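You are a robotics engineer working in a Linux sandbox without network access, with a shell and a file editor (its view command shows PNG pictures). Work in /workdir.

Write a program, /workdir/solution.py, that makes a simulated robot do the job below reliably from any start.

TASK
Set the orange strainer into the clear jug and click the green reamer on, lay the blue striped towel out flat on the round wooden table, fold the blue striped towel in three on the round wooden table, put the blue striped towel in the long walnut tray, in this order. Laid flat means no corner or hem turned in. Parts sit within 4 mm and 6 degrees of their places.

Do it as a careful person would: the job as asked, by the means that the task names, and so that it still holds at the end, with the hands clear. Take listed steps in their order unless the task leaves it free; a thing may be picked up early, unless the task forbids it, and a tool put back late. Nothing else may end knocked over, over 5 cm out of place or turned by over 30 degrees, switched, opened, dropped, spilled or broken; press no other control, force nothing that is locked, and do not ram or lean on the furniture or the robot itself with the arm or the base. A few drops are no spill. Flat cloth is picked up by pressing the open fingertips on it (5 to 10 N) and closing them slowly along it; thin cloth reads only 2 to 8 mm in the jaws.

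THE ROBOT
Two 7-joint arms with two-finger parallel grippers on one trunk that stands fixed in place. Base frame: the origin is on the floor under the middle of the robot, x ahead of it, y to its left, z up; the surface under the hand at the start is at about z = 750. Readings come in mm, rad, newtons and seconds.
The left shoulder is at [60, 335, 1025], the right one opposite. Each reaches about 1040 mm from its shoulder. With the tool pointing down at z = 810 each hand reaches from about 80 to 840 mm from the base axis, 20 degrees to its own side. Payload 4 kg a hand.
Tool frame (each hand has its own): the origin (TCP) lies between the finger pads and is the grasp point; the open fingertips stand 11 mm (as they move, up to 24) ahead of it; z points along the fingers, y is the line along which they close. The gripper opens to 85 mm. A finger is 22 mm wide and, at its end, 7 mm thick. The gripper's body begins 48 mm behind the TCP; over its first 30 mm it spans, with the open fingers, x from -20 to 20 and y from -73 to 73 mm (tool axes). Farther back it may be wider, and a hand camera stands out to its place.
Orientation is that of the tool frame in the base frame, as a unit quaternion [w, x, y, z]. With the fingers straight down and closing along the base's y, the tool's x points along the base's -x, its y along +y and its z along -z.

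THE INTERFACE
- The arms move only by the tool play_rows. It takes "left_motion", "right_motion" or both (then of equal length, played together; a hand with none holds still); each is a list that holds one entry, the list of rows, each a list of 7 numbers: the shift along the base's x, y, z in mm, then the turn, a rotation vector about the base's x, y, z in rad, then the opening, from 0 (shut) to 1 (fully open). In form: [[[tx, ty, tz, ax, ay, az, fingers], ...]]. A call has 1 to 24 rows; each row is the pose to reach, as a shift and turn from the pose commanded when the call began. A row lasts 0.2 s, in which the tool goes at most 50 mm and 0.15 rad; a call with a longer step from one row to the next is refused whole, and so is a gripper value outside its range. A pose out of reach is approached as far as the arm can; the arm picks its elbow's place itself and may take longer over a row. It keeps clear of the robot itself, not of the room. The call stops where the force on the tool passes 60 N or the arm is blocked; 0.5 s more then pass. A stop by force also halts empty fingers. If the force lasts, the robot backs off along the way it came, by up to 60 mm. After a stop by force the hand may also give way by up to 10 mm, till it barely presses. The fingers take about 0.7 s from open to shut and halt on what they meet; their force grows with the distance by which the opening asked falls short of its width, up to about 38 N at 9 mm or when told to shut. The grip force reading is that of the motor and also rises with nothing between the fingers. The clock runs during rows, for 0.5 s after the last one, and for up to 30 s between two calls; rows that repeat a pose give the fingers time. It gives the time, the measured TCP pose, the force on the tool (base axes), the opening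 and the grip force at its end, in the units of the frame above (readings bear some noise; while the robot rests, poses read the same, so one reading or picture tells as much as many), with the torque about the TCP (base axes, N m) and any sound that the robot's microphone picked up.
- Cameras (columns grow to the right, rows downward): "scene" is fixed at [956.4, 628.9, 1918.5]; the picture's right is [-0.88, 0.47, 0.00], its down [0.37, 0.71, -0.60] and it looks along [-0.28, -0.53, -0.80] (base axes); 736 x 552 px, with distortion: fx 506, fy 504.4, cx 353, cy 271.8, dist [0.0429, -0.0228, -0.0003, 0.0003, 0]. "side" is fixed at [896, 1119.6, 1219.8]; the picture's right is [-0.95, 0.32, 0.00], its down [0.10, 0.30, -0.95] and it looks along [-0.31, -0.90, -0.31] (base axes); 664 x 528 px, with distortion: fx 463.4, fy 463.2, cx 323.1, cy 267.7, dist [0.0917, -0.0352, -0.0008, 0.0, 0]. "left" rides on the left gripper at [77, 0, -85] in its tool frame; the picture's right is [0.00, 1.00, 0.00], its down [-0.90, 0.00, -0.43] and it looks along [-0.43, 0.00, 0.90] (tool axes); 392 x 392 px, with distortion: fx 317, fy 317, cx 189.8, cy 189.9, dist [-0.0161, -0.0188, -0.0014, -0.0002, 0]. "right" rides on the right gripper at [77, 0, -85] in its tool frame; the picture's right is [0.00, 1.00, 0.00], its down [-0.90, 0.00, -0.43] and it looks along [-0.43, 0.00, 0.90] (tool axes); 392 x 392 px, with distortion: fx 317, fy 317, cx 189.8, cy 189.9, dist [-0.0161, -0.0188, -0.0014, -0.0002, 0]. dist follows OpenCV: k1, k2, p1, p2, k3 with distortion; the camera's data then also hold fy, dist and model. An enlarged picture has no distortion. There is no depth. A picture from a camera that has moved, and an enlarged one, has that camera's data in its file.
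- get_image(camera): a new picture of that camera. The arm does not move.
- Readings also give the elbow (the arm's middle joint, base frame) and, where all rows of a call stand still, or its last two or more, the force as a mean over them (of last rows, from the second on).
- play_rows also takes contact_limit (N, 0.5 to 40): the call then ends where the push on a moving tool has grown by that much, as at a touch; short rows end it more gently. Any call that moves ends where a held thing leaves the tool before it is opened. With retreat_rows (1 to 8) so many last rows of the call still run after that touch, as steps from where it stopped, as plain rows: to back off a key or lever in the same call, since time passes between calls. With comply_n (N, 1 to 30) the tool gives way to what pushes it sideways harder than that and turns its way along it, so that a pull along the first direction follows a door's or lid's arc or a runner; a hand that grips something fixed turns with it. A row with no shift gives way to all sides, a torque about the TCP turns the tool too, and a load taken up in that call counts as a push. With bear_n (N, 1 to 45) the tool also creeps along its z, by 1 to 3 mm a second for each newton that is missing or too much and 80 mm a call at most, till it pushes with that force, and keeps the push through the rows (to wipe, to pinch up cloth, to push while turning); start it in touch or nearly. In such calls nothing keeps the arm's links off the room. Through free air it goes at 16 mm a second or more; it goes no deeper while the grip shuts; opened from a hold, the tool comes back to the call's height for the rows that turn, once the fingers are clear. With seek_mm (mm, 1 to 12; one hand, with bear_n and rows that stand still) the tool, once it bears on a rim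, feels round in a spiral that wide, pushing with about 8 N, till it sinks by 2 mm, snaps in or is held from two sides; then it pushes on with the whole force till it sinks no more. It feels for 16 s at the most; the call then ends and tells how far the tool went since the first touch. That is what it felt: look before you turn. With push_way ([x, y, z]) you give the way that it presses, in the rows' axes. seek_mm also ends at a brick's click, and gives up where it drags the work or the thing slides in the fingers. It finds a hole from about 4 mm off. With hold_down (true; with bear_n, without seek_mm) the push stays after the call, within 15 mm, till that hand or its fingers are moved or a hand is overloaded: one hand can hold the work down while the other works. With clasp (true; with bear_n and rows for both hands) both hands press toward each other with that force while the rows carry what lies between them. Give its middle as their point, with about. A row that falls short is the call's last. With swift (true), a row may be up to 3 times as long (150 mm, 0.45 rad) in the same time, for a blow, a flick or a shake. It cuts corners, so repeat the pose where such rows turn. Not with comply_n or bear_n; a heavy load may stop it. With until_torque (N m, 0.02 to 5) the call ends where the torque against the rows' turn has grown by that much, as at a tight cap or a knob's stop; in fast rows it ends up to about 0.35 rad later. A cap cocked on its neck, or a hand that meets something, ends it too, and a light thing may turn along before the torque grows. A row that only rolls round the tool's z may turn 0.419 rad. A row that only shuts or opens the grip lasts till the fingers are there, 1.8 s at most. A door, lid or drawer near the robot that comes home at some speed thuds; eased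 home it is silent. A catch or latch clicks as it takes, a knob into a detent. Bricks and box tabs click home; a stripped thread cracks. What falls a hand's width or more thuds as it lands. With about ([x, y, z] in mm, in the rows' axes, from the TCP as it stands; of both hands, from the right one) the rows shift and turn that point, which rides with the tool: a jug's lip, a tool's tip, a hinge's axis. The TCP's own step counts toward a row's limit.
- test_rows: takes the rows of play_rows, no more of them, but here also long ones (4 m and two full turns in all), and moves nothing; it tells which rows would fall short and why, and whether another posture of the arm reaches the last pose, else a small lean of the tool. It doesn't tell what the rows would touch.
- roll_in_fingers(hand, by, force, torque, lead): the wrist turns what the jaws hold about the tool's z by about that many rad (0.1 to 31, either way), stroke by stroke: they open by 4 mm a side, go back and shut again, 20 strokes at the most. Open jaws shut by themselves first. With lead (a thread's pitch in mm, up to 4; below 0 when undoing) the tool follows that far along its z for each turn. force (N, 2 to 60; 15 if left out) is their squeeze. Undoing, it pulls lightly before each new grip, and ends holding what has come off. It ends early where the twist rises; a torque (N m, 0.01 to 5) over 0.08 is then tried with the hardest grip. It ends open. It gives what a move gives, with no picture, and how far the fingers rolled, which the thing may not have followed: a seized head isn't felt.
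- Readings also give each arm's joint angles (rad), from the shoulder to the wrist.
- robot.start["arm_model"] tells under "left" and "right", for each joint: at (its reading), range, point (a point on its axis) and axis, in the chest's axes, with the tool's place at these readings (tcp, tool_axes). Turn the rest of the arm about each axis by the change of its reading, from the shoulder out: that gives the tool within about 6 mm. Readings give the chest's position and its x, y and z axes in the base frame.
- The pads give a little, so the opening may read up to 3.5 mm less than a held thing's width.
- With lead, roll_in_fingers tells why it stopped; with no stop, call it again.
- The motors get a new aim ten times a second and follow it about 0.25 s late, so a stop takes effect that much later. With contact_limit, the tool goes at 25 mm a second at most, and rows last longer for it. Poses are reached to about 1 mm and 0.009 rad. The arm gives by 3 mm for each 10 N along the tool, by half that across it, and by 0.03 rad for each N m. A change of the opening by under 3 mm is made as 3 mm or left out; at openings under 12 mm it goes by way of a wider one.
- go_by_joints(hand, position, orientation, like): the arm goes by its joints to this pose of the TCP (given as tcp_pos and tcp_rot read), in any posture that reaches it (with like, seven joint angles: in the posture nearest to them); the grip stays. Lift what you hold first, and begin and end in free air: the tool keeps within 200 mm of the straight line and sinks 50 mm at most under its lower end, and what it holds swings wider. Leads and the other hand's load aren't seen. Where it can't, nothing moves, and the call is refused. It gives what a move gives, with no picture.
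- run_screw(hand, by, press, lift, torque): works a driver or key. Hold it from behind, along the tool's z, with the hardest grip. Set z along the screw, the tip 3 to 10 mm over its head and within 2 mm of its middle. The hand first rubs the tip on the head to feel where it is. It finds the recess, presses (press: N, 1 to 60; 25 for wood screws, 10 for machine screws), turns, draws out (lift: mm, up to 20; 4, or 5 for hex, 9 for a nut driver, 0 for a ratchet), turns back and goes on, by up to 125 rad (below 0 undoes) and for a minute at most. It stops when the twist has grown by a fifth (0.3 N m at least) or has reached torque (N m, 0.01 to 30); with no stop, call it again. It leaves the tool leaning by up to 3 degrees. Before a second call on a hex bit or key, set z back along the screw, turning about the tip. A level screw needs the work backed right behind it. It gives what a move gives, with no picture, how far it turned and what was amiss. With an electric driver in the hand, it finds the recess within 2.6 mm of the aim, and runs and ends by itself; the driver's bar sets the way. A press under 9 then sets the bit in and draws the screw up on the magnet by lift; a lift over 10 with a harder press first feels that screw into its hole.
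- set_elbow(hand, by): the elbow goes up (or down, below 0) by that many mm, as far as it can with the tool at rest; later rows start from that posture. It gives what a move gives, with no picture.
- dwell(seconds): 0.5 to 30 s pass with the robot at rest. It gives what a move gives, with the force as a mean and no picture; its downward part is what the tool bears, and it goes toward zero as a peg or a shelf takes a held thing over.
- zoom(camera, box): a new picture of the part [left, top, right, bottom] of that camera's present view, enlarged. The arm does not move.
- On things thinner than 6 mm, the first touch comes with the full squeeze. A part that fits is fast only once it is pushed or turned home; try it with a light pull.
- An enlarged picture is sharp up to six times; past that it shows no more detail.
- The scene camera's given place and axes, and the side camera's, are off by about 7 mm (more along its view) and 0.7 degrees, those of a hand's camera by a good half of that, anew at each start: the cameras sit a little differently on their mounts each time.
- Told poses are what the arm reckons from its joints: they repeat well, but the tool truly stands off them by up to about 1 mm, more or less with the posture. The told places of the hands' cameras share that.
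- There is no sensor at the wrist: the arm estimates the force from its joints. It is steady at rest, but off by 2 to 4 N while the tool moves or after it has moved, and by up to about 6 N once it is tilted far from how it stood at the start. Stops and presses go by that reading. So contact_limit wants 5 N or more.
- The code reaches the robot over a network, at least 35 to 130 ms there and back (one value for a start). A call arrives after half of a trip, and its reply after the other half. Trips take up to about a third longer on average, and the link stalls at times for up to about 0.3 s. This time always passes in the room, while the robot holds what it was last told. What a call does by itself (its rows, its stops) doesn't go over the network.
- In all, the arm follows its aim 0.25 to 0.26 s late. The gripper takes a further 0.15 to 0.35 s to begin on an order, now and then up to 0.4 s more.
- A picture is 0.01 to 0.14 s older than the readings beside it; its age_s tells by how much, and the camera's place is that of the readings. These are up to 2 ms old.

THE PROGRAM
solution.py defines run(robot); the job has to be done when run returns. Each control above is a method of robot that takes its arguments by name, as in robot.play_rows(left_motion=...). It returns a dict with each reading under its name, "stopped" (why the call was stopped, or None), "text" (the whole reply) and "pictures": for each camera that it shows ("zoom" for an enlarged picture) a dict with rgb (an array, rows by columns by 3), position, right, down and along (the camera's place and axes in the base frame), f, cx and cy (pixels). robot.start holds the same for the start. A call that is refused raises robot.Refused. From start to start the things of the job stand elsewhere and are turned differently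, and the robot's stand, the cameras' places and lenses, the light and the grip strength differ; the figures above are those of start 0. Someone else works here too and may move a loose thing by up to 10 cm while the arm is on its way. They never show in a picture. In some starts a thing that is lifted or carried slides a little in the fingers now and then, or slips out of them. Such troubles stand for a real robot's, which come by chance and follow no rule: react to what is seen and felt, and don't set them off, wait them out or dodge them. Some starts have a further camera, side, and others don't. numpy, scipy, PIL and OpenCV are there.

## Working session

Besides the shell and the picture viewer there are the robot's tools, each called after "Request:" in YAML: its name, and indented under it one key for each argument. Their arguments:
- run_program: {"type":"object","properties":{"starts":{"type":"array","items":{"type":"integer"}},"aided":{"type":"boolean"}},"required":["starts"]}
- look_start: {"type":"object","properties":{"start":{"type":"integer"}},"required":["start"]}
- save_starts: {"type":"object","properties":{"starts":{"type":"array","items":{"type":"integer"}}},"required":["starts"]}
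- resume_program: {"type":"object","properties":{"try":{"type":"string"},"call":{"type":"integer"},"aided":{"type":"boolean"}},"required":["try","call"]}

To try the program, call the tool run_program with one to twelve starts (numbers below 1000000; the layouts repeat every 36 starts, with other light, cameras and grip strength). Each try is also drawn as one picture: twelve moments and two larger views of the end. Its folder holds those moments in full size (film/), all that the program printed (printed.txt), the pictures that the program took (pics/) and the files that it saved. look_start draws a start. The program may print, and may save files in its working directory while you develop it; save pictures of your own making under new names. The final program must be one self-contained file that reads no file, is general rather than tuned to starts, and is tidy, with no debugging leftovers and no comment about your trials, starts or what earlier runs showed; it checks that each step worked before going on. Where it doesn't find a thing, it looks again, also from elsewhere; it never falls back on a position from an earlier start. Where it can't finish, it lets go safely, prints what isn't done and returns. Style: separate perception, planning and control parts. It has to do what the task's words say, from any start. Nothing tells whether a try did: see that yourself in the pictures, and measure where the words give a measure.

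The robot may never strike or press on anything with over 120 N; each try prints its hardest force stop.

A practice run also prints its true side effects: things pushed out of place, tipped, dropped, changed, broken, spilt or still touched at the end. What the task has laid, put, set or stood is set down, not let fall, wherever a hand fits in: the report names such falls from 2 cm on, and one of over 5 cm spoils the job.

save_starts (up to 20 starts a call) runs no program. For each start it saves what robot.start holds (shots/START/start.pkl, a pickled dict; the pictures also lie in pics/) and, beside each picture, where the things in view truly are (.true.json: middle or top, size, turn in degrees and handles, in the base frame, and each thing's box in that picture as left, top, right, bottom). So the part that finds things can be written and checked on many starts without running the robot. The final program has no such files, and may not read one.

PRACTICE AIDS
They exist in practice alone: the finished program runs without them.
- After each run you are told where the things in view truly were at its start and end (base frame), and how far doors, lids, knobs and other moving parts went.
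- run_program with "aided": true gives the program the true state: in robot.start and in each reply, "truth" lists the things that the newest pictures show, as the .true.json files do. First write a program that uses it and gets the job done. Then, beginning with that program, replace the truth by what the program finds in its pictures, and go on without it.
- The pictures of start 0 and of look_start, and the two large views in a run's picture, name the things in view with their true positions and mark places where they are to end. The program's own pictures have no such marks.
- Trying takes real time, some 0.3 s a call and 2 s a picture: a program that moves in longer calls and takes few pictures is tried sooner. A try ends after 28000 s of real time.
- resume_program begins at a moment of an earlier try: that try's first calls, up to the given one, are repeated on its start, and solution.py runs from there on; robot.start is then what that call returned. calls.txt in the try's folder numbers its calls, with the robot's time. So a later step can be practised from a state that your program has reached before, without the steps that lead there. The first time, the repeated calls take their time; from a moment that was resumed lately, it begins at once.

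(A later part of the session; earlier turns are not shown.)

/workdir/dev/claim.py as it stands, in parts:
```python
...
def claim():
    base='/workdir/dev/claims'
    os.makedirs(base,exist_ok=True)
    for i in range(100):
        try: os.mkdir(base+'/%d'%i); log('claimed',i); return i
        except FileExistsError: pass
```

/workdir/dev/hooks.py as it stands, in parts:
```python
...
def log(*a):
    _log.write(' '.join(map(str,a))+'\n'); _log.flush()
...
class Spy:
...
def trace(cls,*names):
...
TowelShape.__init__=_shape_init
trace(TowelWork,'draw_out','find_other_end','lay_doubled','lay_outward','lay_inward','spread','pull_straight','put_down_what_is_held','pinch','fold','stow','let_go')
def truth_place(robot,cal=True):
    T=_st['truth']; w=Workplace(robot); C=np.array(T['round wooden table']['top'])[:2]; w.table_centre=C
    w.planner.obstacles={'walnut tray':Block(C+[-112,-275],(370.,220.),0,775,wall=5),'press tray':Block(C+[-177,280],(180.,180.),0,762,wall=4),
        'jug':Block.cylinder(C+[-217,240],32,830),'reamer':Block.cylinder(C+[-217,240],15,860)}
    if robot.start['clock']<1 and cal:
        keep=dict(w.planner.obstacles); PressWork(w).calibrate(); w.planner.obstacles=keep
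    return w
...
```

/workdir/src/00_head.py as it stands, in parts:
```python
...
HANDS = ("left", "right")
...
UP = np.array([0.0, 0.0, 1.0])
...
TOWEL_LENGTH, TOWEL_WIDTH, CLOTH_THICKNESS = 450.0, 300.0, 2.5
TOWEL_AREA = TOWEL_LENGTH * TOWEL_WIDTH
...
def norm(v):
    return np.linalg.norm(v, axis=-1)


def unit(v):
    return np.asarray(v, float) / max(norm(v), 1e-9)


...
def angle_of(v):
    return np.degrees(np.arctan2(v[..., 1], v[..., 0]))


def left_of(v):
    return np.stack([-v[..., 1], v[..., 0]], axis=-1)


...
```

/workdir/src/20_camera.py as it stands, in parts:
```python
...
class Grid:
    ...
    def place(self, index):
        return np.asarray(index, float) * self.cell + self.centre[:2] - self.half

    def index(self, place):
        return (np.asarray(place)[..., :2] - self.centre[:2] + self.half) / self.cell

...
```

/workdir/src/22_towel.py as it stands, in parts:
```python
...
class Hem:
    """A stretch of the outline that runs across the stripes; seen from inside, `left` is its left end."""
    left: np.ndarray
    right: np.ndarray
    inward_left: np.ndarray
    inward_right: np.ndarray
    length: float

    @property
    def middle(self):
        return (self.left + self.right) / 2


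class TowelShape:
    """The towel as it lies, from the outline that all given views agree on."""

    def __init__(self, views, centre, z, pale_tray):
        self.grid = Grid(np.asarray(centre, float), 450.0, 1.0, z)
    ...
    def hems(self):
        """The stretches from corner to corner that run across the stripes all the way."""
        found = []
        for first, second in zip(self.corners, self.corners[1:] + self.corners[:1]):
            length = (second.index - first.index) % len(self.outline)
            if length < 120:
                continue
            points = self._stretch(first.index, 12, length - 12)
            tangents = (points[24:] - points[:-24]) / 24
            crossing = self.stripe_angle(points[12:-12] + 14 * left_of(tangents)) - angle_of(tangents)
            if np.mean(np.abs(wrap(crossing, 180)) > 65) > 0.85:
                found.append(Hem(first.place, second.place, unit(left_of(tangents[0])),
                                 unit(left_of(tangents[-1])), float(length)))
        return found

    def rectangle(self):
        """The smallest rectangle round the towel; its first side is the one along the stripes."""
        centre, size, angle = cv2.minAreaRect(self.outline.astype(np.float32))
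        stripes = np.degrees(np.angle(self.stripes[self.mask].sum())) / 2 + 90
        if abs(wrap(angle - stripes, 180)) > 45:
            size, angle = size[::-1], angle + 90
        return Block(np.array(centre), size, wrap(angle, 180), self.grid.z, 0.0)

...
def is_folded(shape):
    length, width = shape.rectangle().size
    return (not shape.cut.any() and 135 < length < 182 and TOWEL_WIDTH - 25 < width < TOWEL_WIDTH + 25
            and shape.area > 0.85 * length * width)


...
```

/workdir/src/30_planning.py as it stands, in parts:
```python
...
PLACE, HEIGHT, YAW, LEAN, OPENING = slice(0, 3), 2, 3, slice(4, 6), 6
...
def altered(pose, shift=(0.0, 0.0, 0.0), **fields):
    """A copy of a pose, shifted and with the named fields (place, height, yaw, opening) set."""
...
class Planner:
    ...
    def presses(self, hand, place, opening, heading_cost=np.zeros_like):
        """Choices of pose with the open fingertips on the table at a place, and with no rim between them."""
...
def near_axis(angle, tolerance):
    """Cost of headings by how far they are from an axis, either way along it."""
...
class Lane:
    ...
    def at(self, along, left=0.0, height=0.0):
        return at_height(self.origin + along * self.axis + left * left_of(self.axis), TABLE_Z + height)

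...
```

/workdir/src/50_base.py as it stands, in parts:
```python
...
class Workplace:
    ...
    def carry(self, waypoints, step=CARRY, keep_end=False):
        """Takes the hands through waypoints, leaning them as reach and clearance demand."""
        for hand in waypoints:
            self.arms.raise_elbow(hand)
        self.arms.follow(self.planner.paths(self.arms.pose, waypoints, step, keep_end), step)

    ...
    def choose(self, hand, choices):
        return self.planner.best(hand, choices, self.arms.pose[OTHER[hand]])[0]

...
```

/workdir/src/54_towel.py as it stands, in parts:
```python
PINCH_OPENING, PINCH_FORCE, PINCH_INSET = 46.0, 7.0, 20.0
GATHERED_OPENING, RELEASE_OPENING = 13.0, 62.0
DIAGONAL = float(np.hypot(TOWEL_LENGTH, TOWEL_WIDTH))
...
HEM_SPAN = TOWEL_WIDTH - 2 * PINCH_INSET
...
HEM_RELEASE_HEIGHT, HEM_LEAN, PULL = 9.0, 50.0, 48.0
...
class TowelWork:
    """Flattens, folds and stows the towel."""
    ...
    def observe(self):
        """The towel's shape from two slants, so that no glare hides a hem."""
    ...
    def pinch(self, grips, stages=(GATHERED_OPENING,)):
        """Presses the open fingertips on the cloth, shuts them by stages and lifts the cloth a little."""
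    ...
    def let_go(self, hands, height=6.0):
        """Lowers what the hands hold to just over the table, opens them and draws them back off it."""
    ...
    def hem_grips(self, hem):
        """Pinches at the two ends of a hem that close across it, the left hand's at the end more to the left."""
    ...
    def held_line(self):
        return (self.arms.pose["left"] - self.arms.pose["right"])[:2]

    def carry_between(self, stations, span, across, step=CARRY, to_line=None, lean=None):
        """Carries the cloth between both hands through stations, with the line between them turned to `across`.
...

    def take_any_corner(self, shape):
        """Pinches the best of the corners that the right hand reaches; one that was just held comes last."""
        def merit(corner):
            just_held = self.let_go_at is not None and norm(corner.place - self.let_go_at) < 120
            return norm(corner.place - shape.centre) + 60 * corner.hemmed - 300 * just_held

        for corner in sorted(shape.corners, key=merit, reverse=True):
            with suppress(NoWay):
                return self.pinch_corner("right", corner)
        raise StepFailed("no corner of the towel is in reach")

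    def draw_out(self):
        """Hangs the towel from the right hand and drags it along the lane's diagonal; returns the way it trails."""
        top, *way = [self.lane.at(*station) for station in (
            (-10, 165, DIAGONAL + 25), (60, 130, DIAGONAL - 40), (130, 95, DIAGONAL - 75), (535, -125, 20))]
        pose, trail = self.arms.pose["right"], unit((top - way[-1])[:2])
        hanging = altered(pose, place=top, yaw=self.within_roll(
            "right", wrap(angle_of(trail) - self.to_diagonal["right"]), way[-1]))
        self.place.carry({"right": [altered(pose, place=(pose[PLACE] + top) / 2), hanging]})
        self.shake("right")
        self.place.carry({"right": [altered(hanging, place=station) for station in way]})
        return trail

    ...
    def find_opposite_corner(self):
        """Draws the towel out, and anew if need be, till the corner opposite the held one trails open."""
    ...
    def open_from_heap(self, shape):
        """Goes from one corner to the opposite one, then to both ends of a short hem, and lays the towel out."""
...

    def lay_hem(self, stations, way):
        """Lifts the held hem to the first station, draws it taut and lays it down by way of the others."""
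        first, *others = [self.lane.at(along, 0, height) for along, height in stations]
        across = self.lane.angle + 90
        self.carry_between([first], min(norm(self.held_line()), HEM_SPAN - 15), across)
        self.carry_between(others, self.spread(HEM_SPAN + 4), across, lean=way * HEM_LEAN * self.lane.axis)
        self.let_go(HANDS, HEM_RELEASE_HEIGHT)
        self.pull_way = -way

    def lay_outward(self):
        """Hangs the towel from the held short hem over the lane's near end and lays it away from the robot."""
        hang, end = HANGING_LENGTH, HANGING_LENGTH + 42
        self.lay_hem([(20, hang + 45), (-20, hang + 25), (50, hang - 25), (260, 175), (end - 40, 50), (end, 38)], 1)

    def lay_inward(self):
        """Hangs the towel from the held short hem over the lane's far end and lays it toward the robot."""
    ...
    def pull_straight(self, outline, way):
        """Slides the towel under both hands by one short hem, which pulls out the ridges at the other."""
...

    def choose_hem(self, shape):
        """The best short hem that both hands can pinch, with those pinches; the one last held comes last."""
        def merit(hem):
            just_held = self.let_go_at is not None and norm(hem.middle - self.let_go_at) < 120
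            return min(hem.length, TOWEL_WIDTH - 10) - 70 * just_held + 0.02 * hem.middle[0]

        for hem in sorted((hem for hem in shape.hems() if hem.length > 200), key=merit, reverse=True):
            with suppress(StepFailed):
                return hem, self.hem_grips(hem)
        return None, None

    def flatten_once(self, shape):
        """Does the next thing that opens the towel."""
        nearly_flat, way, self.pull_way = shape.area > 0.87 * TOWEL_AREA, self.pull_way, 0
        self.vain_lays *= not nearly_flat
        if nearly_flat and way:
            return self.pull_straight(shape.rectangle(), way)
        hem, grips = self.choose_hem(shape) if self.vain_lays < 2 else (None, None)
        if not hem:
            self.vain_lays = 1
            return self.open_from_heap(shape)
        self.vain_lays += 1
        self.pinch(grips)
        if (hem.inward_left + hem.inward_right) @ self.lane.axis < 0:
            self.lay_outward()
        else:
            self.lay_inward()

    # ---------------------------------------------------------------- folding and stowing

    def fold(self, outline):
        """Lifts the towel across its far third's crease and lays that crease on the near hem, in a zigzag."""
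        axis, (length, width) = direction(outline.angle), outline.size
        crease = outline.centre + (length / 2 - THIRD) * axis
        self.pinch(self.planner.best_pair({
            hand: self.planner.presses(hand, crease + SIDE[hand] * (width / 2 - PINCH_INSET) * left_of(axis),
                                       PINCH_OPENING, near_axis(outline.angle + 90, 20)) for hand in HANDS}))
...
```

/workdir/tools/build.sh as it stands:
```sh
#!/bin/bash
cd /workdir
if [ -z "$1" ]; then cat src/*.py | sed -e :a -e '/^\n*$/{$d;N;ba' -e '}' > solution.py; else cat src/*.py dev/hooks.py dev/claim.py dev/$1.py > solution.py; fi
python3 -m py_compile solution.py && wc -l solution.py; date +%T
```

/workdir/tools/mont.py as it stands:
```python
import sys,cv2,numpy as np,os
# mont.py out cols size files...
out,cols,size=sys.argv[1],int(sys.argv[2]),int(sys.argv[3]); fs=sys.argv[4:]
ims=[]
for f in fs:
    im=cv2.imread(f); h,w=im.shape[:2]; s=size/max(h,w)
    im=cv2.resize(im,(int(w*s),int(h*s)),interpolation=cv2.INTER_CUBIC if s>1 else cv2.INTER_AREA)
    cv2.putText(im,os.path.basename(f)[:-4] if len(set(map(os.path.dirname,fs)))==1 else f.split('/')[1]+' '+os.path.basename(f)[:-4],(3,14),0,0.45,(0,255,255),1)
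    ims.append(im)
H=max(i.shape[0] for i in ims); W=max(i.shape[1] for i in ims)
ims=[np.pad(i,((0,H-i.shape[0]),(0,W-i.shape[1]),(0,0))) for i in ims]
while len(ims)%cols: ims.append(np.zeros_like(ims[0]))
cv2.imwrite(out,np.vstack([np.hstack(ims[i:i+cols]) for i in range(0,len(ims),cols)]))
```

Request:
run_program:
  starts: [0,1,2,3,6,7,12,29]
  aided: true

```text
start 0: the program ran to its end; ended at 37 s after 13 calls; force stops 0; side effects: none; picture: runs/050_start0/film.png
truly, at the start (base frame, mm): press jug middle [566.0, -41.0, 784.0], turned -90.0 degrees; press strainer middle [651.0, -41.0, 767.0], turned -90.0 degrees; reamer middle [606.0, 44.0, 776.0], turned -90.0 degrees; blue striped towel middle [536.0, -268.0, 770.0], its own corners [[426.0, -225.0, 756.0], [435.0, -333.0, 753.0], [564.0, -295.0, 780.0], [633.0, -205.0, 751.0]], 24% lying open; round wooden table top [783.0, -281.0, 750.0], turned -90.0 degrees; long walnut tray inside top [671.0, -556.0, 755.0], turned -90.0 degrees; press tray middle [606.0, -1.0, 756.0], turned -90.0 degrees
truly, at the end (base frame, mm): press jug middle [566.0, -41.0, 784.0], turned -90.0 degrees; press strainer middle [651.0, -41.0, 767.0], turned -90.0 degrees; reamer middle [606.0, 44.0, 776.0], turned -90.0 degrees; blue striped towel middle [547.0, -299.0, 770.0], its own corners [[427.0, -231.0, 756.0], [435.0, -333.0, 753.0], [596.0, -338.0, 787.0], [647.0, -314.0, 751.0]], 24% lying open; round wooden table top [783.0, -281.0, 750.0], turned -90.0 degrees; long walnut tray inside top [671.0, -556.0, 755.0], turned -90.0 degrees

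start 1: the program ran to its end; ended at 43 s after 16 calls; force stops 0; side effects: none; picture: runs/050_start1/film.png
truly, at the start (base frame, mm): press jug middle [516.0, 59.0, 784.0], turned -90.0 degrees; press strainer middle [601.0, 59.0, 767.0], turned -90.0 degrees; reamer middle [556.0, 144.0, 776.0], turned -90.0 degrees; blue striped towel middle [486.0, -168.0, 770.0], its own corners [[376.0, -125.0, 756.0], [385.0, -233.0, 753.0], [514.0, -195.0, 780.0], [583.0, -105.0, 751.0]], 24% lying open; round wooden table top [733.0, -181.0, 750.0], turned -90.0 degrees; long walnut tray inside top [621.0, -456.0, 755.0], turned -90.0 degrees; press tray middle [556.0, 99.0, 756.0], turned -90.0 degrees; long walnut tray middle [621.0, -456.0, 762.0], turned -90.0 degrees
truly, at the end (base frame, mm): press jug middle [516.0, 59.0, 784.0], turned -90.0 degrees; press strainer middle [601.0, 59.0, 767.0], turned -90.0 degrees; reamer middle [556.0, 144.0, 776.0], turned -90.0 degrees; blue striped towel middle [486.0, -189.0, 771.0], its own corners [[378.0, -126.0, 756.0], [385.0, -233.0, 753.0], [515.0, -218.0, 784.0], [577.0, -199.0, 752.0]], 22% lying open; round wooden table top [733.0, -181.0, 750.0], turned -90.0 degrees; long walnut tray inside top [621.0, -456.0, 755.0], turned -90.0 degrees

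start 2: the program ran to its end; ended at 47 s after 19 calls; force stops 0; side effects: none; picture: runs/050_start2/film.png
truly, at the start (base frame, mm): press jug middle [616.0, -41.0, 784.0], turned -90.0 degrees; press strainer middle [701.0, -41.0, 767.0], turned -90.0 degrees; reamer middle [656.0, 44.0, 776.0], turned -90.0 degrees; blue striped towel middle [586.0, -268.0, 770.0], its own corners [[476.0, -225.0, 756.0], [485.0, -333.0, 753.0], [614.0, -295.0, 780.0], [683.0, -205.0, 751.0]], 24% lying open; round wooden table top [833.0, -281.0, 750.0], turned -90.0 degrees; long walnut tray inside top [721.0, -556.0, 755.0], turned -90.0 degrees; press tray middle [656.0, -1.0, 756.0], turned -90.0 degrees
truly, at the end (base frame, mm): press jug middle [616.0, -41.0, 784.0], turned -90.0 degrees; press strainer middle [701.0, -41.0, 767.0], turned -90.0 degrees; reamer middle [656.0, 44.0, 776.0], turned -90.0 degrees; blue striped towel middle [632.0, -285.0, 767.0], its own corners [[477.0, -232.0, 758.0], [484.0, -333.0, 753.0], [738.0, -321.0, 759.0], [758.0, -308.0, 751.0]], 36% lying open; round wooden table top [833.0, -281.0, 750.0], turned -90.0 degrees; long walnut tray inside top [721.0, -556.0, 755.0], turned -90.0 degrees

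start 3: the program ran to its end; ended at 40 s after 14 calls; force stops 0; side effects: none; picture: runs/050_start3/film.png
truly, at the start (base frame, mm): press jug middle [616.0, -91.0, 784.0], turned -90.0 degrees; press strainer middle [701.0, -91.0, 767.0], turned -90.0 degrees; reamer middle [656.0, -6.0, 776.0], turned -90.0 degrees; blue striped towel middle [586.0, -318.0, 770.0], its own corners [[476.0, -275.0, 756.0], [485.0, -383.0, 753.0], [614.0, -345.0, 780.0], [683.0, -255.0, 751.0]], 24% lying open; round wooden table top [833.0, -331.0, 750.0], turned -90.0 degrees; long walnut tray inside top [721.0, -606.0, 755.0], turned -90.0 degrees; press tray middle [656.0, -51.0, 756.0], turned -90.0 degrees
truly, at the end (base frame, mm): press jug middle [616.0, -91.0, 784.0], turned -90.0 degrees; press strainer middle [701.0, -91.0, 767.0], turned -90.0 degrees; reamer middle [656.0, -6.0, 776.0], turned -90.0 degrees; blue striped towel middle [624.0, -331.0, 770.0], its own corners [[476.0, -282.0, 754.0], [485.0, -383.0, 753.0], [718.0, -372.0, 781.0], [814.0, -326.0, 752.0]], 37% lying open; round wooden table top [833.0, -331.0, 750.0], turned -90.0 degrees; long walnut tray inside top [721.0, -606.0, 755.0], turned -90.0 degrees; checked napkin middle [348.0, 586.0, 619.0], its own corners [[449.0, 650.0, 601.0], [445.0, 565.0, 601.0], [367.0, 448.0, 601.0], [273.0, 629.0, 605.0]], 29% lying open

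start 6: the program ran to its end; ended at 42 s after 15 calls; force stops 0; side effects: none; picture: runs/050_start6/film.png
truly, at the start (base frame, mm): press jug middle [616.0, 59.0, 784.0], turned -90.0 degrees; press strainer middle [701.0, 59.0, 767.0], turned -90.0 degrees; reamer middle [656.0, 144.0, 776.0], turned -90.0 degrees; blue striped towel middle [586.0, -168.0, 770.0], its own corners [[476.0, -125.0, 756.0], [485.0, -233.0, 753.0], [614.0, -195.0, 780.0], [683.0, -105.0, 751.0]], 24% lying open; round wooden table top [833.0, -181.0, 750.0], turned -90.0 degrees; long walnut tray inside top [721.0, -456.0, 755.0], turned -90.0 degrees; press tray middle [656.0, 99.0, 756.0], turned -90.0 degrees
truly, at the end (base frame, mm): press jug middle [616.0, 59.0, 784.0], turned -90.0 degrees; press strainer middle [701.0, 59.0, 767.0], turned -90.0 degrees; reamer middle [656.0, 144.0, 776.0], turned -90.0 degrees; blue striped towel middle [532.0, -148.0, 765.0], its own corners [[397.0, -40.0, 756.0], [377.0, -183.0, 754.0], [589.0, -189.0, 786.0], [684.0, -104.0, 753.0]], 35% lying open; round wooden table top [833.0, -181.0, 750.0], turned -90.0 degrees; long walnut tray inside top [721.0, -456.0, 755.0], turned -90.0 degrees

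start 7: the program ran to its end; ended at 42 s after 14 calls; force stops 0; side effects: none; picture: runs/050_start7/film.png
truly, at the start (base frame, mm): press jug middle [566.0, 9.0, 784.0], turned -90.0 degrees; press strainer middle [651.0, 9.0, 767.0], turned -90.0 degrees; reamer middle [606.0, 94.0, 776.0], turned -90.0 degrees; blue striped towel middle [536.0, -218.0, 770.0], its own corners [[426.0, -175.0, 756.0], [435.0, -283.0, 753.0], [564.0, -245.0, 780.0], [633.0, -155.0, 751.0]], 24% lying open; round wooden table top [783.0, -231.0, 750.0], turned -90.0 degrees; long walnut tray inside top [671.0, -506.0, 755.0], turned -90.0 degrees; press tray middle [606.0, 49.0, 756.0], turned -90.0 degrees
truly, at the end (base frame, mm): press jug middle [566.0, 9.0, 784.0], turned -90.0 degrees; press strainer middle [651.0, 9.0, 767.0], turned -90.0 degrees; reamer middle [606.0, 94.0, 776.0], turned -90.0 degrees; blue striped towel middle [605.0, -248.0, 767.0], its own corners [[430.0, -193.0, 763.0], [434.0, -283.0, 752.0], [737.0, -310.0, 768.0], [796.0, -248.0, 751.0]], 44% lying open; round wooden table top [783.0, -231.0, 750.0], turned -90.0 degrees; long walnut tray inside top [671.0, -506.0, 755.0], turned -90.0 degrees

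start 12: the program ran to its end; ended at 49 s after 21 calls; force stops 0; side effects: none; picture: runs/050_start12/film.png
truly, at the start (base frame, mm): press jug middle [616.0, -141.0, 784.0], turned -90.0 degrees; press strainer middle [701.0, -141.0, 767.0], turned -90.0 degrees; reamer middle [656.0, -56.0, 776.0], turned -90.0 degrees; blue striped towel middle [586.0, -368.0, 770.0], its own corners [[476.0, -325.0, 756.0], [485.0, -433.0, 753.0], [614.0, -395.0, 780.0], [683.0, -305.0, 751.0]], 24% lying open; round wooden table top [833.0, -381.0, 750.0], turned -90.0 degrees; long walnut tray inside top [721.0, -656.0, 755.0], turned -90.0 degrees; press tray middle [656.0, -101.0, 756.0], turned -90.0 degrees
truly, at the end (base frame, mm): press jug middle [616.0, -141.0, 784.0], turned -90.0 degrees; press strainer middle [701.0, -141.0, 767.0], turned -90.0 degrees; reamer middle [656.0, -56.0, 776.0], turned -90.0 degrees; blue striped towel middle [608.0, -384.0, 770.0], its own corners [[476.0, -331.0, 754.0], [485.0, -433.0, 753.0], [668.0, -406.0, 773.0], [688.0, -423.0, 754.0]], 27% lying open; round wooden table top [833.0, -381.0, 750.0], turned -90.0 degrees; long walnut tray inside top [721.0, -656.0, 755.0], turned -90.0 degrees; checked napkin middle [348.0, 536.0, 619.0], its own corners [[449.0, 600.0, 601.0], [445.0, 515.0, 601.0], [367.0, 398.0, 601.0], [273.0, 579.0, 605.0]], 29% lying open

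start 29: the program ran to its end; ended at 47 s after 19 calls; force stops 0; side effects: none; picture: runs/050_start29/film.png
truly, at the start (base frame, mm): press jug middle [516.0, 9.0, 784.0], turned -90.0 degrees; press strainer middle [601.0, 9.0, 767.0], turned -90.0 degrees; reamer middle [556.0, 94.0, 776.0], turned -90.0 degrees; blue striped towel middle [486.0, -218.0, 770.0], its own corners [[376.0, -175.0, 756.0], [385.0, -283.0, 753.0], [514.0, -245.0, 780.0], [583.0, -155.0, 751.0]], 24% lying open; round wooden table top [733.0, -231.0, 750.0], turned -90.0 degrees; long walnut tray inside top [621.0, -506.0, 755.0], turned -90.0 degrees; press tray middle [556.0, 49.0, 756.0], turned -90.0 degrees; long walnut tray middle [621.0, -506.0, 762.0], turned -90.0 degrees
truly, at the end (base frame, mm): press jug middle [516.0, 9.0, 784.0], turned -90.0 degrees; press strainer middle [601.0, 9.0, 767.0], turned -90.0 degrees; reamer middle [556.0, 94.0, 776.0], turned -90.0 degrees; blue striped towel middle [585.0, -227.0, 764.0], its own corners [[397.0, -154.0, 780.0], [387.0, -265.0, 751.0], [729.0, -395.0, 763.0], [742.0, -259.0, 751.0]], 49% lying open; round wooden table top [733.0, -231.0, 750.0], turned -90.0 degrees; long walnut tray inside top [621.0, -506.0, 755.0], turned -90.0 degrees
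```

```bash
cd /workdir && grep Variant runs/050_*/log.txt | cut -c10-; python3 tools/mont.py /tmp/a.png 4 470 $(for d in 0 1 12 2 29 3 6 7; do ls runs/050_start$d/shape*.jpg | tail -1; done)
```

```text
start0/log.txt:Variant 30 90 0
start1/log.txt:Variant 0 80 0
start12/log.txt:Variant 60 110 1
start2/log.txt:Variant 130 80 1
start29/log.txt:Variant 200 60 1
start3/log.txt:Variant 130 70 0
start6/log.txt:Variant 80 80 0
start7/log.txt:Variant 170 90 0
```

View /tmp/a.png

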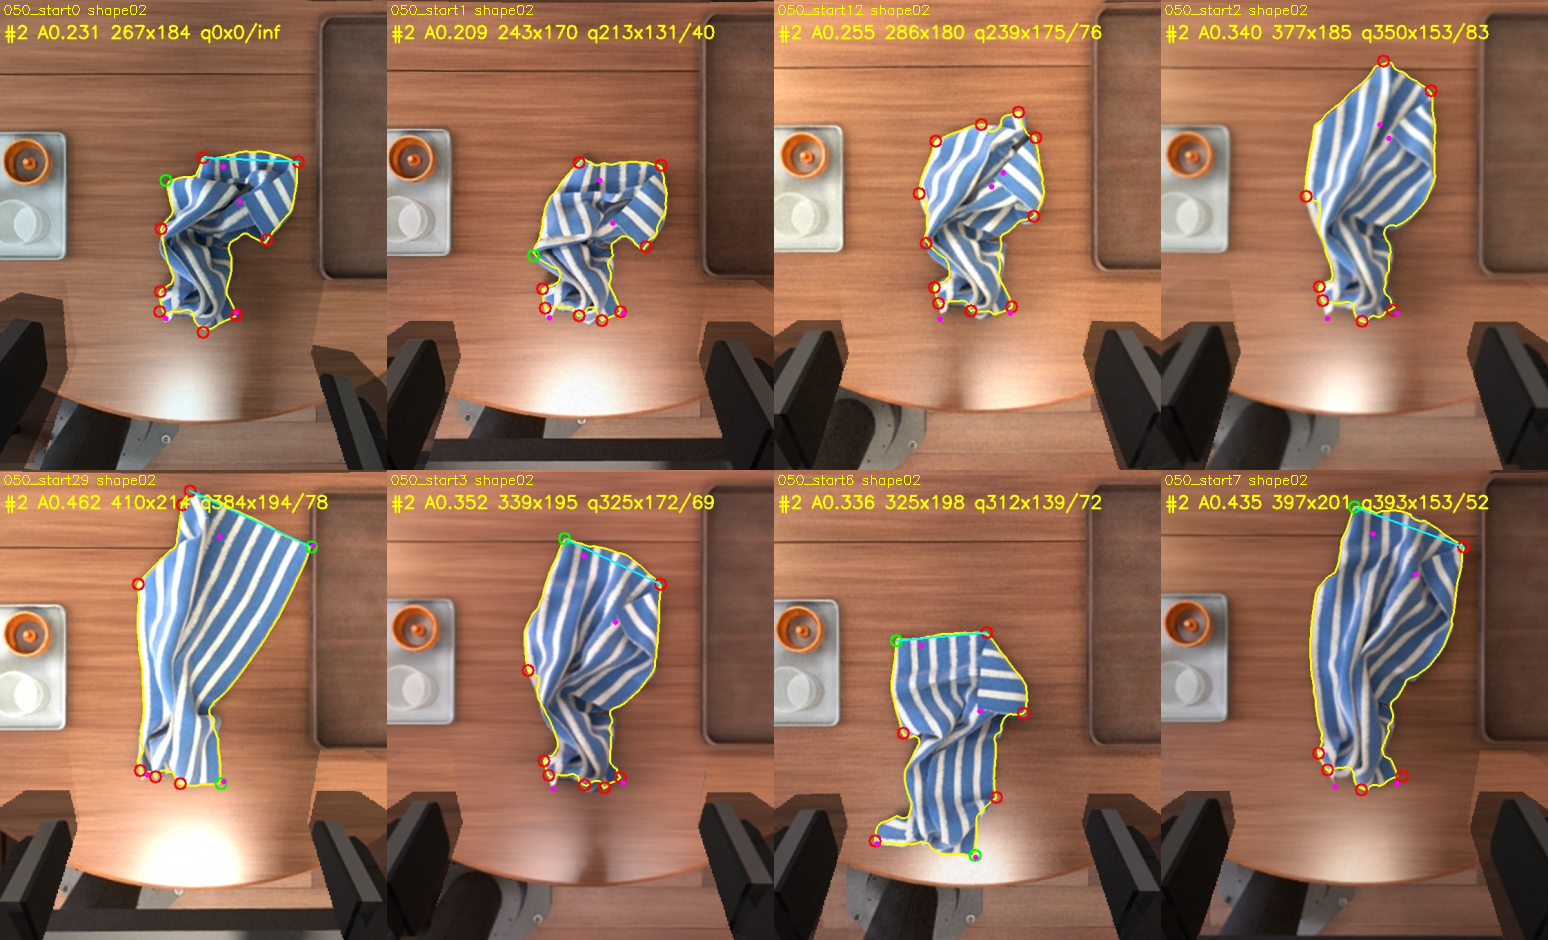

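```bash
cd /workdir && grep -h "^## shape 1 " runs/04[1-9]_*/log.txt runs/050_*/log.txt | grep "top817" | sed 's/.* h\(\[[^]]*\]\).*/\1/' | sort | uniq -c; grep "^## shape 1 " runs/050_start6/log.txt | cut -c1-300; grep -l "^## shape 1 .* h\[\]" runs/04[1-9]_*/log.txt runs/050_*/log.txt
```

```text
      1 [134]
     10 [135]
     15 [136]
      9 [137]
      8 [138]
      8 [139]
      1 [147, 135]
## shape 1 A0.229 236x195 q220x147/56 h[135] cut 0 [([486, -229], 1, 0), ([607, -262], -1, 0), ([713, -205], -1, 0), ([689, -71], 1, 0), ([553, -105], 1, 0), ([519, -116], -1, 0)] T[[476, -125, 756], [485, -233, 753], [614, -195, 780], [683, -105, 751]] top817 open0.24
```

```bash
cd /workdir && python3 - <<'E'
p='src/22_towel.py'; s=open(p).read()
s=s.replace('''    length: float

    @property
    def middle(self):
        return (self.left + self.right) / 2
''','''    length: float
    square_ends: int

    @property
    def middle(self):
        return (self.left + self.right) / 2

    @property
    def inward(self):
        return unit(self.inward_left + self.inward_right)
''')
s=s.replace("unit(left_of(tangents[-1])), float(length)))","unit(left_of(tangents[-1])), float(length), int(first.hemmed) + int(second.hemmed)))")
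s=s.replace("and shape.area > 0.85 * length * width)","and shape.area > 0.78 * length * width)")
open(p,'w').write(s)

p='src/54_towel.py'; s=open(p).read()
old=s[s.index("    def lay_hem(self, stations, way):"):s.index("    def lay_outward(self):")]
new='''    def lay_hem(self, stations, way):
        span = np.clip(norm(self.held_line()), HEM_SPAN - 8, HEM_SPAN + 15)
        self.carry_between([self.lane.at(along, 0, height) for along, height in stations], span, self.lane.angle + 90,
                           lean=way * HEM_LEAN * self.lane.axis)
        self.let_go(HANDS, HEM_RELEASE_HEIGHT)
        self.pull_way = -way

'''
s=s.replace(old,new)
s=s.replace("(-10, 165, DIAGONAL + 25), (60, 130, DIAGONAL - 40), (130, 95, DIAGONAL - 75), (535, -125, 20))]","(45, 140, DIAGONAL + 25), (120, 100, DIAGONAL - 50), (535, -125, 20))]")
s=s.replace('''    def take_any_corner(self, shape):''','''    def loosen(self, hem):
        """Pulls a heap long by the middle of a hem. What look like its corners may be folds; this turns real ones out."""
        self.pinch({"right": self.place.choose("right", self.planner.presses(
            "right", hem.middle + HEM_BITE_INSET * hem.inward, HEM_BITE, near_axis(angle_of(hem.inward), 15)))})
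        pose = self.arms.pose["right"]
        end = self.lane.at(LOOSEN[0] if hem.inward @ self.lane.axis < 0 else 30, LOOSEN[1], 25)
        self.place.carry({"right": [altered(pose, place=0.6 * pose[PLACE] + 0.4 * end + LOOSEN[2] * UP),
                                    altered(pose, place=end)]}, 20)
        self.let_go(["right"])
        self.expected = self.lane.at(260)

    def take_any_corner(self, shape):''')
s=s.replace("GATHERED_OPENING, RELEASE_OPENING =","HEM_BITE, HEM_BITE_INSET = 36.0, 14.0\nLOOSEN = (530, -40, 60)\nGATHERED_OPENING, RELEASE_OPENING =",1)
old=s[s.index("    def choose_hem(self, shape):"):s.index("    # ---------------------------------------------------------------- folding")]
new='''    def choose_hem(self, shape):
        """The best whole short hem that both hands can pinch, with those pinches; the one last held comes last."""
        def merit(hem):
            just_held = self.let_go_at is not None and norm(hem.middle - self.let_go_at) < 120
            return min(hem.length, TOWEL_WIDTH - 10) + 40 * hem.square_ends - 30 * just_held + 0.02 * hem.middle[0]

        least_square_ends = 0 if shape.area > 0.8 * TOWEL_AREA else 2
        for hem in sorted(shape.hems(), key=merit, reverse=True):
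            if hem.length > TOWEL_WIDTH - 35 and hem.square_ends >= least_square_ends:
                with suppress(StepFailed):
                    return hem, self.hem_grips(hem)
        return None, None

    def flatten_once(self, shape):
        """Does the next thing that opens the towel."""
        nearly_flat, way, self.pull_way = shape.area > 0.87 * TOWEL_AREA, self.pull_way, 0
        self.vain_lays *= not nearly_flat
        if nearly_flat and way:
            return self.pull_straight(shape.rectangle(), way)
        hem, grips = self.choose_hem(shape) if self.vain_lays < 2 else (None, None)
        if hem:
            self.vain_lays += 1
            self.pinch(grips)
            return self.lay_outward() if hem.inward @ self.lane.axis < 0 else self.lay_inward()
        if max(shape.rectangle().size) < 300:
            for hem in sorted(shape.hems(), key=lambda hem: hem.length / norm(hem.right - hem.left)):
                with suppress(NoWay):
                    return self.loosen(hem)
        self.vain_lays = 1
        return self.open_from_heap(shape)

'''
s=s.replace(old,new)
open(p,'w').write(s)
p='dev/hooks.py'; s=open(p).read()
s=s.replace("trace(TowelWork,'draw_out'","trace(TowelWork,'loosen','draw_out'")
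open(p,'w').write(s)
E
cat > dev/t2.py <<'E'
def run(robot):
    global LOOSEN
    robot=Spy(robot); v=claim()
    LOOSEN=[(530,-40,60),(530,20,60),(540,-20,130),(540,50,130)][v%4]
    log('Variant',LOOSEN)
    w=truth_place(robot,False); tw=TowelWork(w)
    try:
        tw.flatten_once(tw.observe()); s=tw.observe()
        tw.take_any_corner(s); tw.find_opposite_corner()
    except StepFailed as e:
        log('FAILED',e); return
E
rm -rf dev/claims; tools/build.sh t2
```

```text
1880 solution.py
20:18:50
```

Request:
run_program:
  starts: [0,1,12,24,3,4,29,7]
  aided: true

```text
start 0: the program ran to its end; ended at 95 s after 36 calls; force stops 0; side effects: glass cloth is still touched; picture: runs/051_start0/film.png
truly, at the start (base frame, mm): press jug middle [566.0, -41.0, 784.0], turned -90.0 degrees; press strainer middle [651.0, -41.0, 767.0], turned -90.0 degrees; reamer middle [606.0, 44.0, 776.0], turned -90.0 degrees; blue striped towel middle [536.0, -268.0, 770.0], its own corners [[426.0, -225.0, 756.0], [435.0, -333.0, 753.0], [564.0, -295.0, 780.0], [633.0, -205.0, 751.0]], 24% lying open; round wooden table top [783.0, -281.0, 750.0], turned -90.0 degrees; long walnut tray inside top [671.0, -556.0, 755.0], turned -90.0 degrees; press tray middle [606.0, -1.0, 756.0], turned -90.0 degrees
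truly, at the end (base frame, mm): press jug middle [566.0, -41.0, 784.0], turned -90.0 degrees; press strainer middle [651.0, -41.0, 767.0], turned -90.0 degrees; reamer middle [606.0, 44.0, 776.0], turned -90.0 degrees; blue striped towel middle [691.0, -275.0, 759.0], its own corners [[886.0, -409.0, 770.0], [728.0, -274.0, 752.0], [516.0, -117.0, 751.0], [612.0, -232.0, 753.0]], 47% lying open; round wooden table top [783.0, -281.0, 750.0], turned -90.0 degrees; long walnut tray inside top [671.0, -556.0, 755.0], turned -90.0 degrees; long walnut tray middle [671.0, -556.0, 762.0], turned -90.0 degrees; press tray middle [606.0, -1.0, 756.0], turned -90.0 degrees

start 1: the program ran to its end; ended at 154 s after 57 calls; force stops 0; side effects: glass cloth is still touched; picture: runs/051_start1/film.png
truly, at the start (base frame, mm): press jug middle [516.0, 59.0, 784.0], turned -90.0 degrees; press strainer middle [601.0, 59.0, 767.0], turned -90.0 degrees; reamer middle [556.0, 144.0, 776.0], turned -90.0 degrees; blue striped towel middle [486.0, -168.0, 770.0], its own corners [[376.0, -125.0, 756.0], [385.0, -233.0, 753.0], [514.0, -195.0, 780.0], [583.0, -105.0, 751.0]], 24% lying open; round wooden table top [733.0, -181.0, 750.0], turned -90.0 degrees; long walnut tray inside top [621.0, -456.0, 755.0], turned -90.0 degrees; press tray middle [556.0, 99.0, 756.0], turned -90.0 degrees; long walnut tray middle [621.0, -456.0, 762.0], turned -90.0 degrees
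truly, at the end (base frame, mm): press jug middle [516.0, 59.0, 784.0], turned -90.0 degrees; press strainer middle [601.0, 59.0, 767.0], turned -90.0 degrees; reamer middle [556.0, 144.0, 776.0], turned -90.0 degrees; blue striped towel middle [635.0, -175.0, 760.0], its own corners [[834.0, -304.0, 773.0], [694.0, -195.0, 751.0], [475.0, -52.0, 751.0], [503.0, -133.0, 759.0]], 40% lying open; round wooden table top [733.0, -181.0, 750.0], turned -90.0 degrees; long walnut tray inside top [621.0, -456.0, 755.0], turned -90.0 degrees; long walnut tray middle [621.0, -456.0, 762.0], turned -90.0 degrees; press tray middle [556.0, 99.0, 756.0], turned -90.0 degrees

start 12: the program ran to its end; ended at 101 s after 37 calls; force stops 0; side effects: glass cloth is still touched; picture: runs/051_start12/film.png
truly, at the start (base frame, mm): press jug middle [616.0, -141.0, 784.0], turned -90.0 degrees; press strainer middle [701.0, -141.0, 767.0], turned -90.0 degrees; reamer middle [656.0, -56.0, 776.0], turned -90.0 degrees; blue striped towel middle [586.0, -368.0, 770.0], its own corners [[476.0, -325.0, 756.0], [485.0, -433.0, 753.0], [614.0, -395.0, 780.0], [683.0, -305.0, 751.0]], 24% lying open; round wooden table top [833.0, -381.0, 750.0], turned -90.0 degrees; long walnut tray inside top [721.0, -656.0, 755.0], turned -90.0 degrees; press tray middle [656.0, -101.0, 756.0], turned -90.0 degrees
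truly, at the end (base frame, mm): press jug middle [616.0, -141.0, 784.0], turned -90.0 degrees; press strainer middle [701.0, -141.0, 767.0], turned -90.0 degrees; reamer middle [656.0, -56.0, 776.0], turned -90.0 degrees; blue striped towel middle [751.0, -382.0, 762.0], its own corners [[860.0, -428.0, 751.0], [958.0, -492.0, 769.0], [682.0, -291.0, 751.0], [572.0, -288.0, 751.0]], 47% lying open; round wooden table top [833.0, -381.0, 750.0], turned -90.0 degrees; long walnut tray inside top [721.0, -656.0, 755.0], turned -90.0 degrees; long walnut tray middle [721.0, -656.0, 762.0], turned -90.0 degrees; press tray middle [656.0, -101.0, 756.0], turned -90.0 degrees

start 24: the program ran to its end; ended at 126 s after 45 calls; force stops 0; side effects: glass cloth is still touched; picture: runs/051_start24/film.png
truly, at the start (base frame, mm): press jug middle [666.0, 59.0, 784.0], turned -90.0 degrees; press strainer middle [751.0, 59.0, 767.0], turned -90.0 degrees; reamer middle [706.0, 144.0, 776.0], turned -90.0 degrees; blue striped towel middle [636.0, -168.0, 770.0], its own corners [[526.0, -125.0, 756.0], [535.0, -233.0, 753.0], [664.0, -195.0, 780.0], [733.0, -105.0, 751.0]], 24% lying open; round wooden table top [883.0, -181.0, 750.0], turned -90.0 degrees; long walnut tray inside top [771.0, -456.0, 755.0], turned -90.0 degrees; press tray middle [706.0, 99.0, 756.0], turned -90.0 degrees
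truly, at the end (base frame, mm): press jug middle [666.0, 59.0, 784.0], turned -90.0 degrees; press strainer middle [751.0, 59.0, 767.0], turned -90.0 degrees; reamer middle [706.0, 144.0, 776.0], turned -90.0 degrees; blue striped towel middle [807.0, -185.0, 762.0], its own corners [[806.0, -221.0, 751.0], [1008.0, -285.0, 770.0], [725.0, -100.0, 753.0], [614.0, -78.0, 759.0]], 45% lying open; round wooden table top [883.0, -181.0, 750.0], turned -90.0 degrees; long walnut tray inside top [771.0, -456.0, 755.0], turned -90.0 degrees; long walnut tray middle [771.0, -456.0, 762.0], turned -90.0 degrees; press tray middle [706.0, 99.0, 756.0], turned -90.0 degrees

start 3: the program ran to its end; ended at 161 s after 56 calls; force stops 0; side effects: glass cloth is still touched; picture: runs/051_start3/film.png
truly, at the start (base frame, mm): press jug middle [616.0, -91.0, 784.0], turned -90.0 degrees; press strainer middle [701.0, -91.0, 767.0], turned -90.0 degrees; reamer middle [656.0, -6.0, 776.0], turned -90.0 degrees; blue striped towel middle [586.0, -318.0, 770.0], its own corners [[476.0, -275.0, 756.0], [485.0, -383.0, 753.0], [614.0, -345.0, 780.0], [683.0, -255.0, 751.0]], 24% lying open; round wooden table top [833.0, -331.0, 750.0], turned -90.0 degrees; long walnut tray inside top [721.0, -606.0, 755.0], turned -90.0 degrees; press tray middle [656.0, -51.0, 756.0], turned -90.0 degrees
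truly, at the end (base frame, mm): press jug middle [616.0, -91.0, 784.0], turned -90.0 degrees; press strainer middle [701.0, -91.0, 767.0], turned -90.0 degrees; reamer middle [656.0, -6.0, 776.0], turned -90.0 degrees; blue striped towel middle [733.0, -335.0, 761.0], its own corners [[947.0, -450.0, 761.0], [719.0, -331.0, 756.0], [513.0, -255.0, 751.0], [699.0, -255.0, 752.0]], 34% lying open; round wooden table top [833.0, -331.0, 750.0], turned -90.0 degrees; long walnut tray inside top [721.0, -606.0, 755.0], turned -90.0 degrees; long walnut tray middle [721.0, -606.0, 762.0], turned -90.0 degrees; press tray middle [656.0, -51.0, 756.0], turned -90.0 degrees

start 4: the program ran to its end; ended at 151 s after 55 calls; force stops 0; side effects: glass cloth is still touched; picture: runs/051_start4/film.png
truly, at the start (base frame, mm): press jug middle [666.0, 9.0, 784.0], turned -90.0 degrees; press strainer middle [751.0, 9.0, 767.0], turned -90.0 degrees; reamer middle [706.0, 94.0, 776.0], turned -90.0 degrees; blue striped towel middle [636.0, -218.0, 770.0], its own corners [[526.0, -175.0, 756.0], [535.0, -283.0, 753.0], [664.0, -245.0, 780.0], [733.0, -155.0, 751.0]], 24% lying open; round wooden table top [883.0, -231.0, 750.0], turned -90.0 degrees; long walnut tray inside top [771.0, -506.0, 755.0], turned -90.0 degrees; press tray middle [706.0, 49.0, 756.0], turned -90.0 degrees
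truly, at the end (base frame, mm): press jug middle [666.0, 9.0, 784.0], turned -90.0 degrees; press strainer middle [751.0, 9.0, 767.0], turned -90.0 degrees; reamer middle [706.0, 94.0, 776.0], turned -90.0 degrees; blue striped towel middle [792.0, -231.0, 761.0], its own corners [[847.0, -268.0, 751.0], [997.0, -337.0, 782.0], [690.0, -130.0, 751.0], [598.0, -71.0, 751.0]], 51% lying open; round wooden table top [883.0, -231.0, 750.0], turned -90.0 degrees; long walnut tray inside top [771.0, -506.0, 755.0], turned -90.0 degrees; long walnut tray middle [771.0, -506.0, 762.0], turned -90.0 degrees; press tray middle [706.0, 49.0, 756.0], turned -90.0 degrees

start 29: the program ran to its end; ended at 90 s after 35 calls; force stops 0; side effects: glass cloth is still touched; picture: runs/051_start29/film.png
truly, at the start (base frame, mm): press jug middle [516.0, 9.0, 784.0], turned -90.0 degrees; press strainer middle [601.0, 9.0, 767.0], turned -90.0 degrees; reamer middle [556.0, 94.0, 776.0], turned -90.0 degrees; blue striped towel middle [486.0, -218.0, 770.0], its own corners [[376.0, -175.0, 756.0], [385.0, -283.0, 753.0], [514.0, -245.0, 780.0], [583.0, -155.0, 751.0]], 24% lying open; round wooden table top [733.0, -231.0, 750.0], turned -90.0 degrees; long walnut tray inside top [621.0, -506.0, 755.0], turned -90.0 degrees; press tray middle [556.0, 49.0, 756.0], turned -90.0 degrees; long walnut tray middle [621.0, -506.0, 762.0], turned -90.0 degrees
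truly, at the end (base frame, mm): press jug middle [516.0, 9.0, 784.0], turned -90.0 degrees; press strainer middle [601.0, 9.0, 767.0], turned -90.0 degrees; reamer middle [556.0, 94.0, 776.0], turned -90.0 degrees; blue striped towel middle [648.0, -272.0, 764.0], its own corners [[734.0, -253.0, 751.0], [863.0, -295.0, 775.0], [574.0, -109.0, 772.0], [438.0, -219.0, 755.0]], 39% lying open; round wooden table top [733.0, -231.0, 750.0], turned -90.0 degrees; long walnut tray inside top [621.0, -506.0, 755.0], turned -90.0 degrees; long walnut tray middle [621.0, -506.0, 762.0], turned -90.0 degrees; press tray middle [556.0, 49.0, 756.0], turned -90.0 degrees

start 7: the program ran to its end; ended at 157 s after 56 calls; force stops 0; side effects: glass cloth is still touched; picture: runs/051_start7/film.png
truly, at the start (base frame, mm): press jug middle [566.0, 9.0, 784.0], turned -90.0 degrees; press strainer middle [651.0, 9.0, 767.0], turned -90.0 degrees; reamer middle [606.0, 94.0, 776.0], turned -90.0 degrees; blue striped towel middle [536.0, -218.0, 770.0], its own corners [[426.0, -175.0, 756.0], [435.0, -283.0, 753.0], [564.0, -245.0, 780.0], [633.0, -155.0, 751.0]], 24% lying open; round wooden table top [783.0, -231.0, 750.0], turned -90.0 degrees; long walnut tray inside top [671.0, -506.0, 755.0], turned -90.0 degrees; press tray middle [606.0, 49.0, 756.0], turned -90.0 degrees
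truly, at the end (base frame, mm): press jug middle [566.0, 9.0, 784.0], turned -90.0 degrees; press strainer middle [651.0, 9.0, 767.0], turned -90.0 degrees; reamer middle [606.0, 94.0, 776.0], turned -90.0 degrees; blue striped towel middle [699.0, -243.0, 765.0], its own corners [[753.0, -248.0, 751.0], [910.0, -341.0, 765.0], [665.0, -158.0, 751.0], [541.0, -128.0, 755.0]], 34% lying open; round wooden table top [783.0, -231.0, 750.0], turned -90.0 degrees; long walnut tray inside top [671.0, -506.0, 755.0], turned -90.0 degrees; long walnut tray middle [671.0, -506.0, 762.0], turned -90.0 degrees; press tray middle [606.0, 49.0, 756.0], turned -90.0 degrees
```

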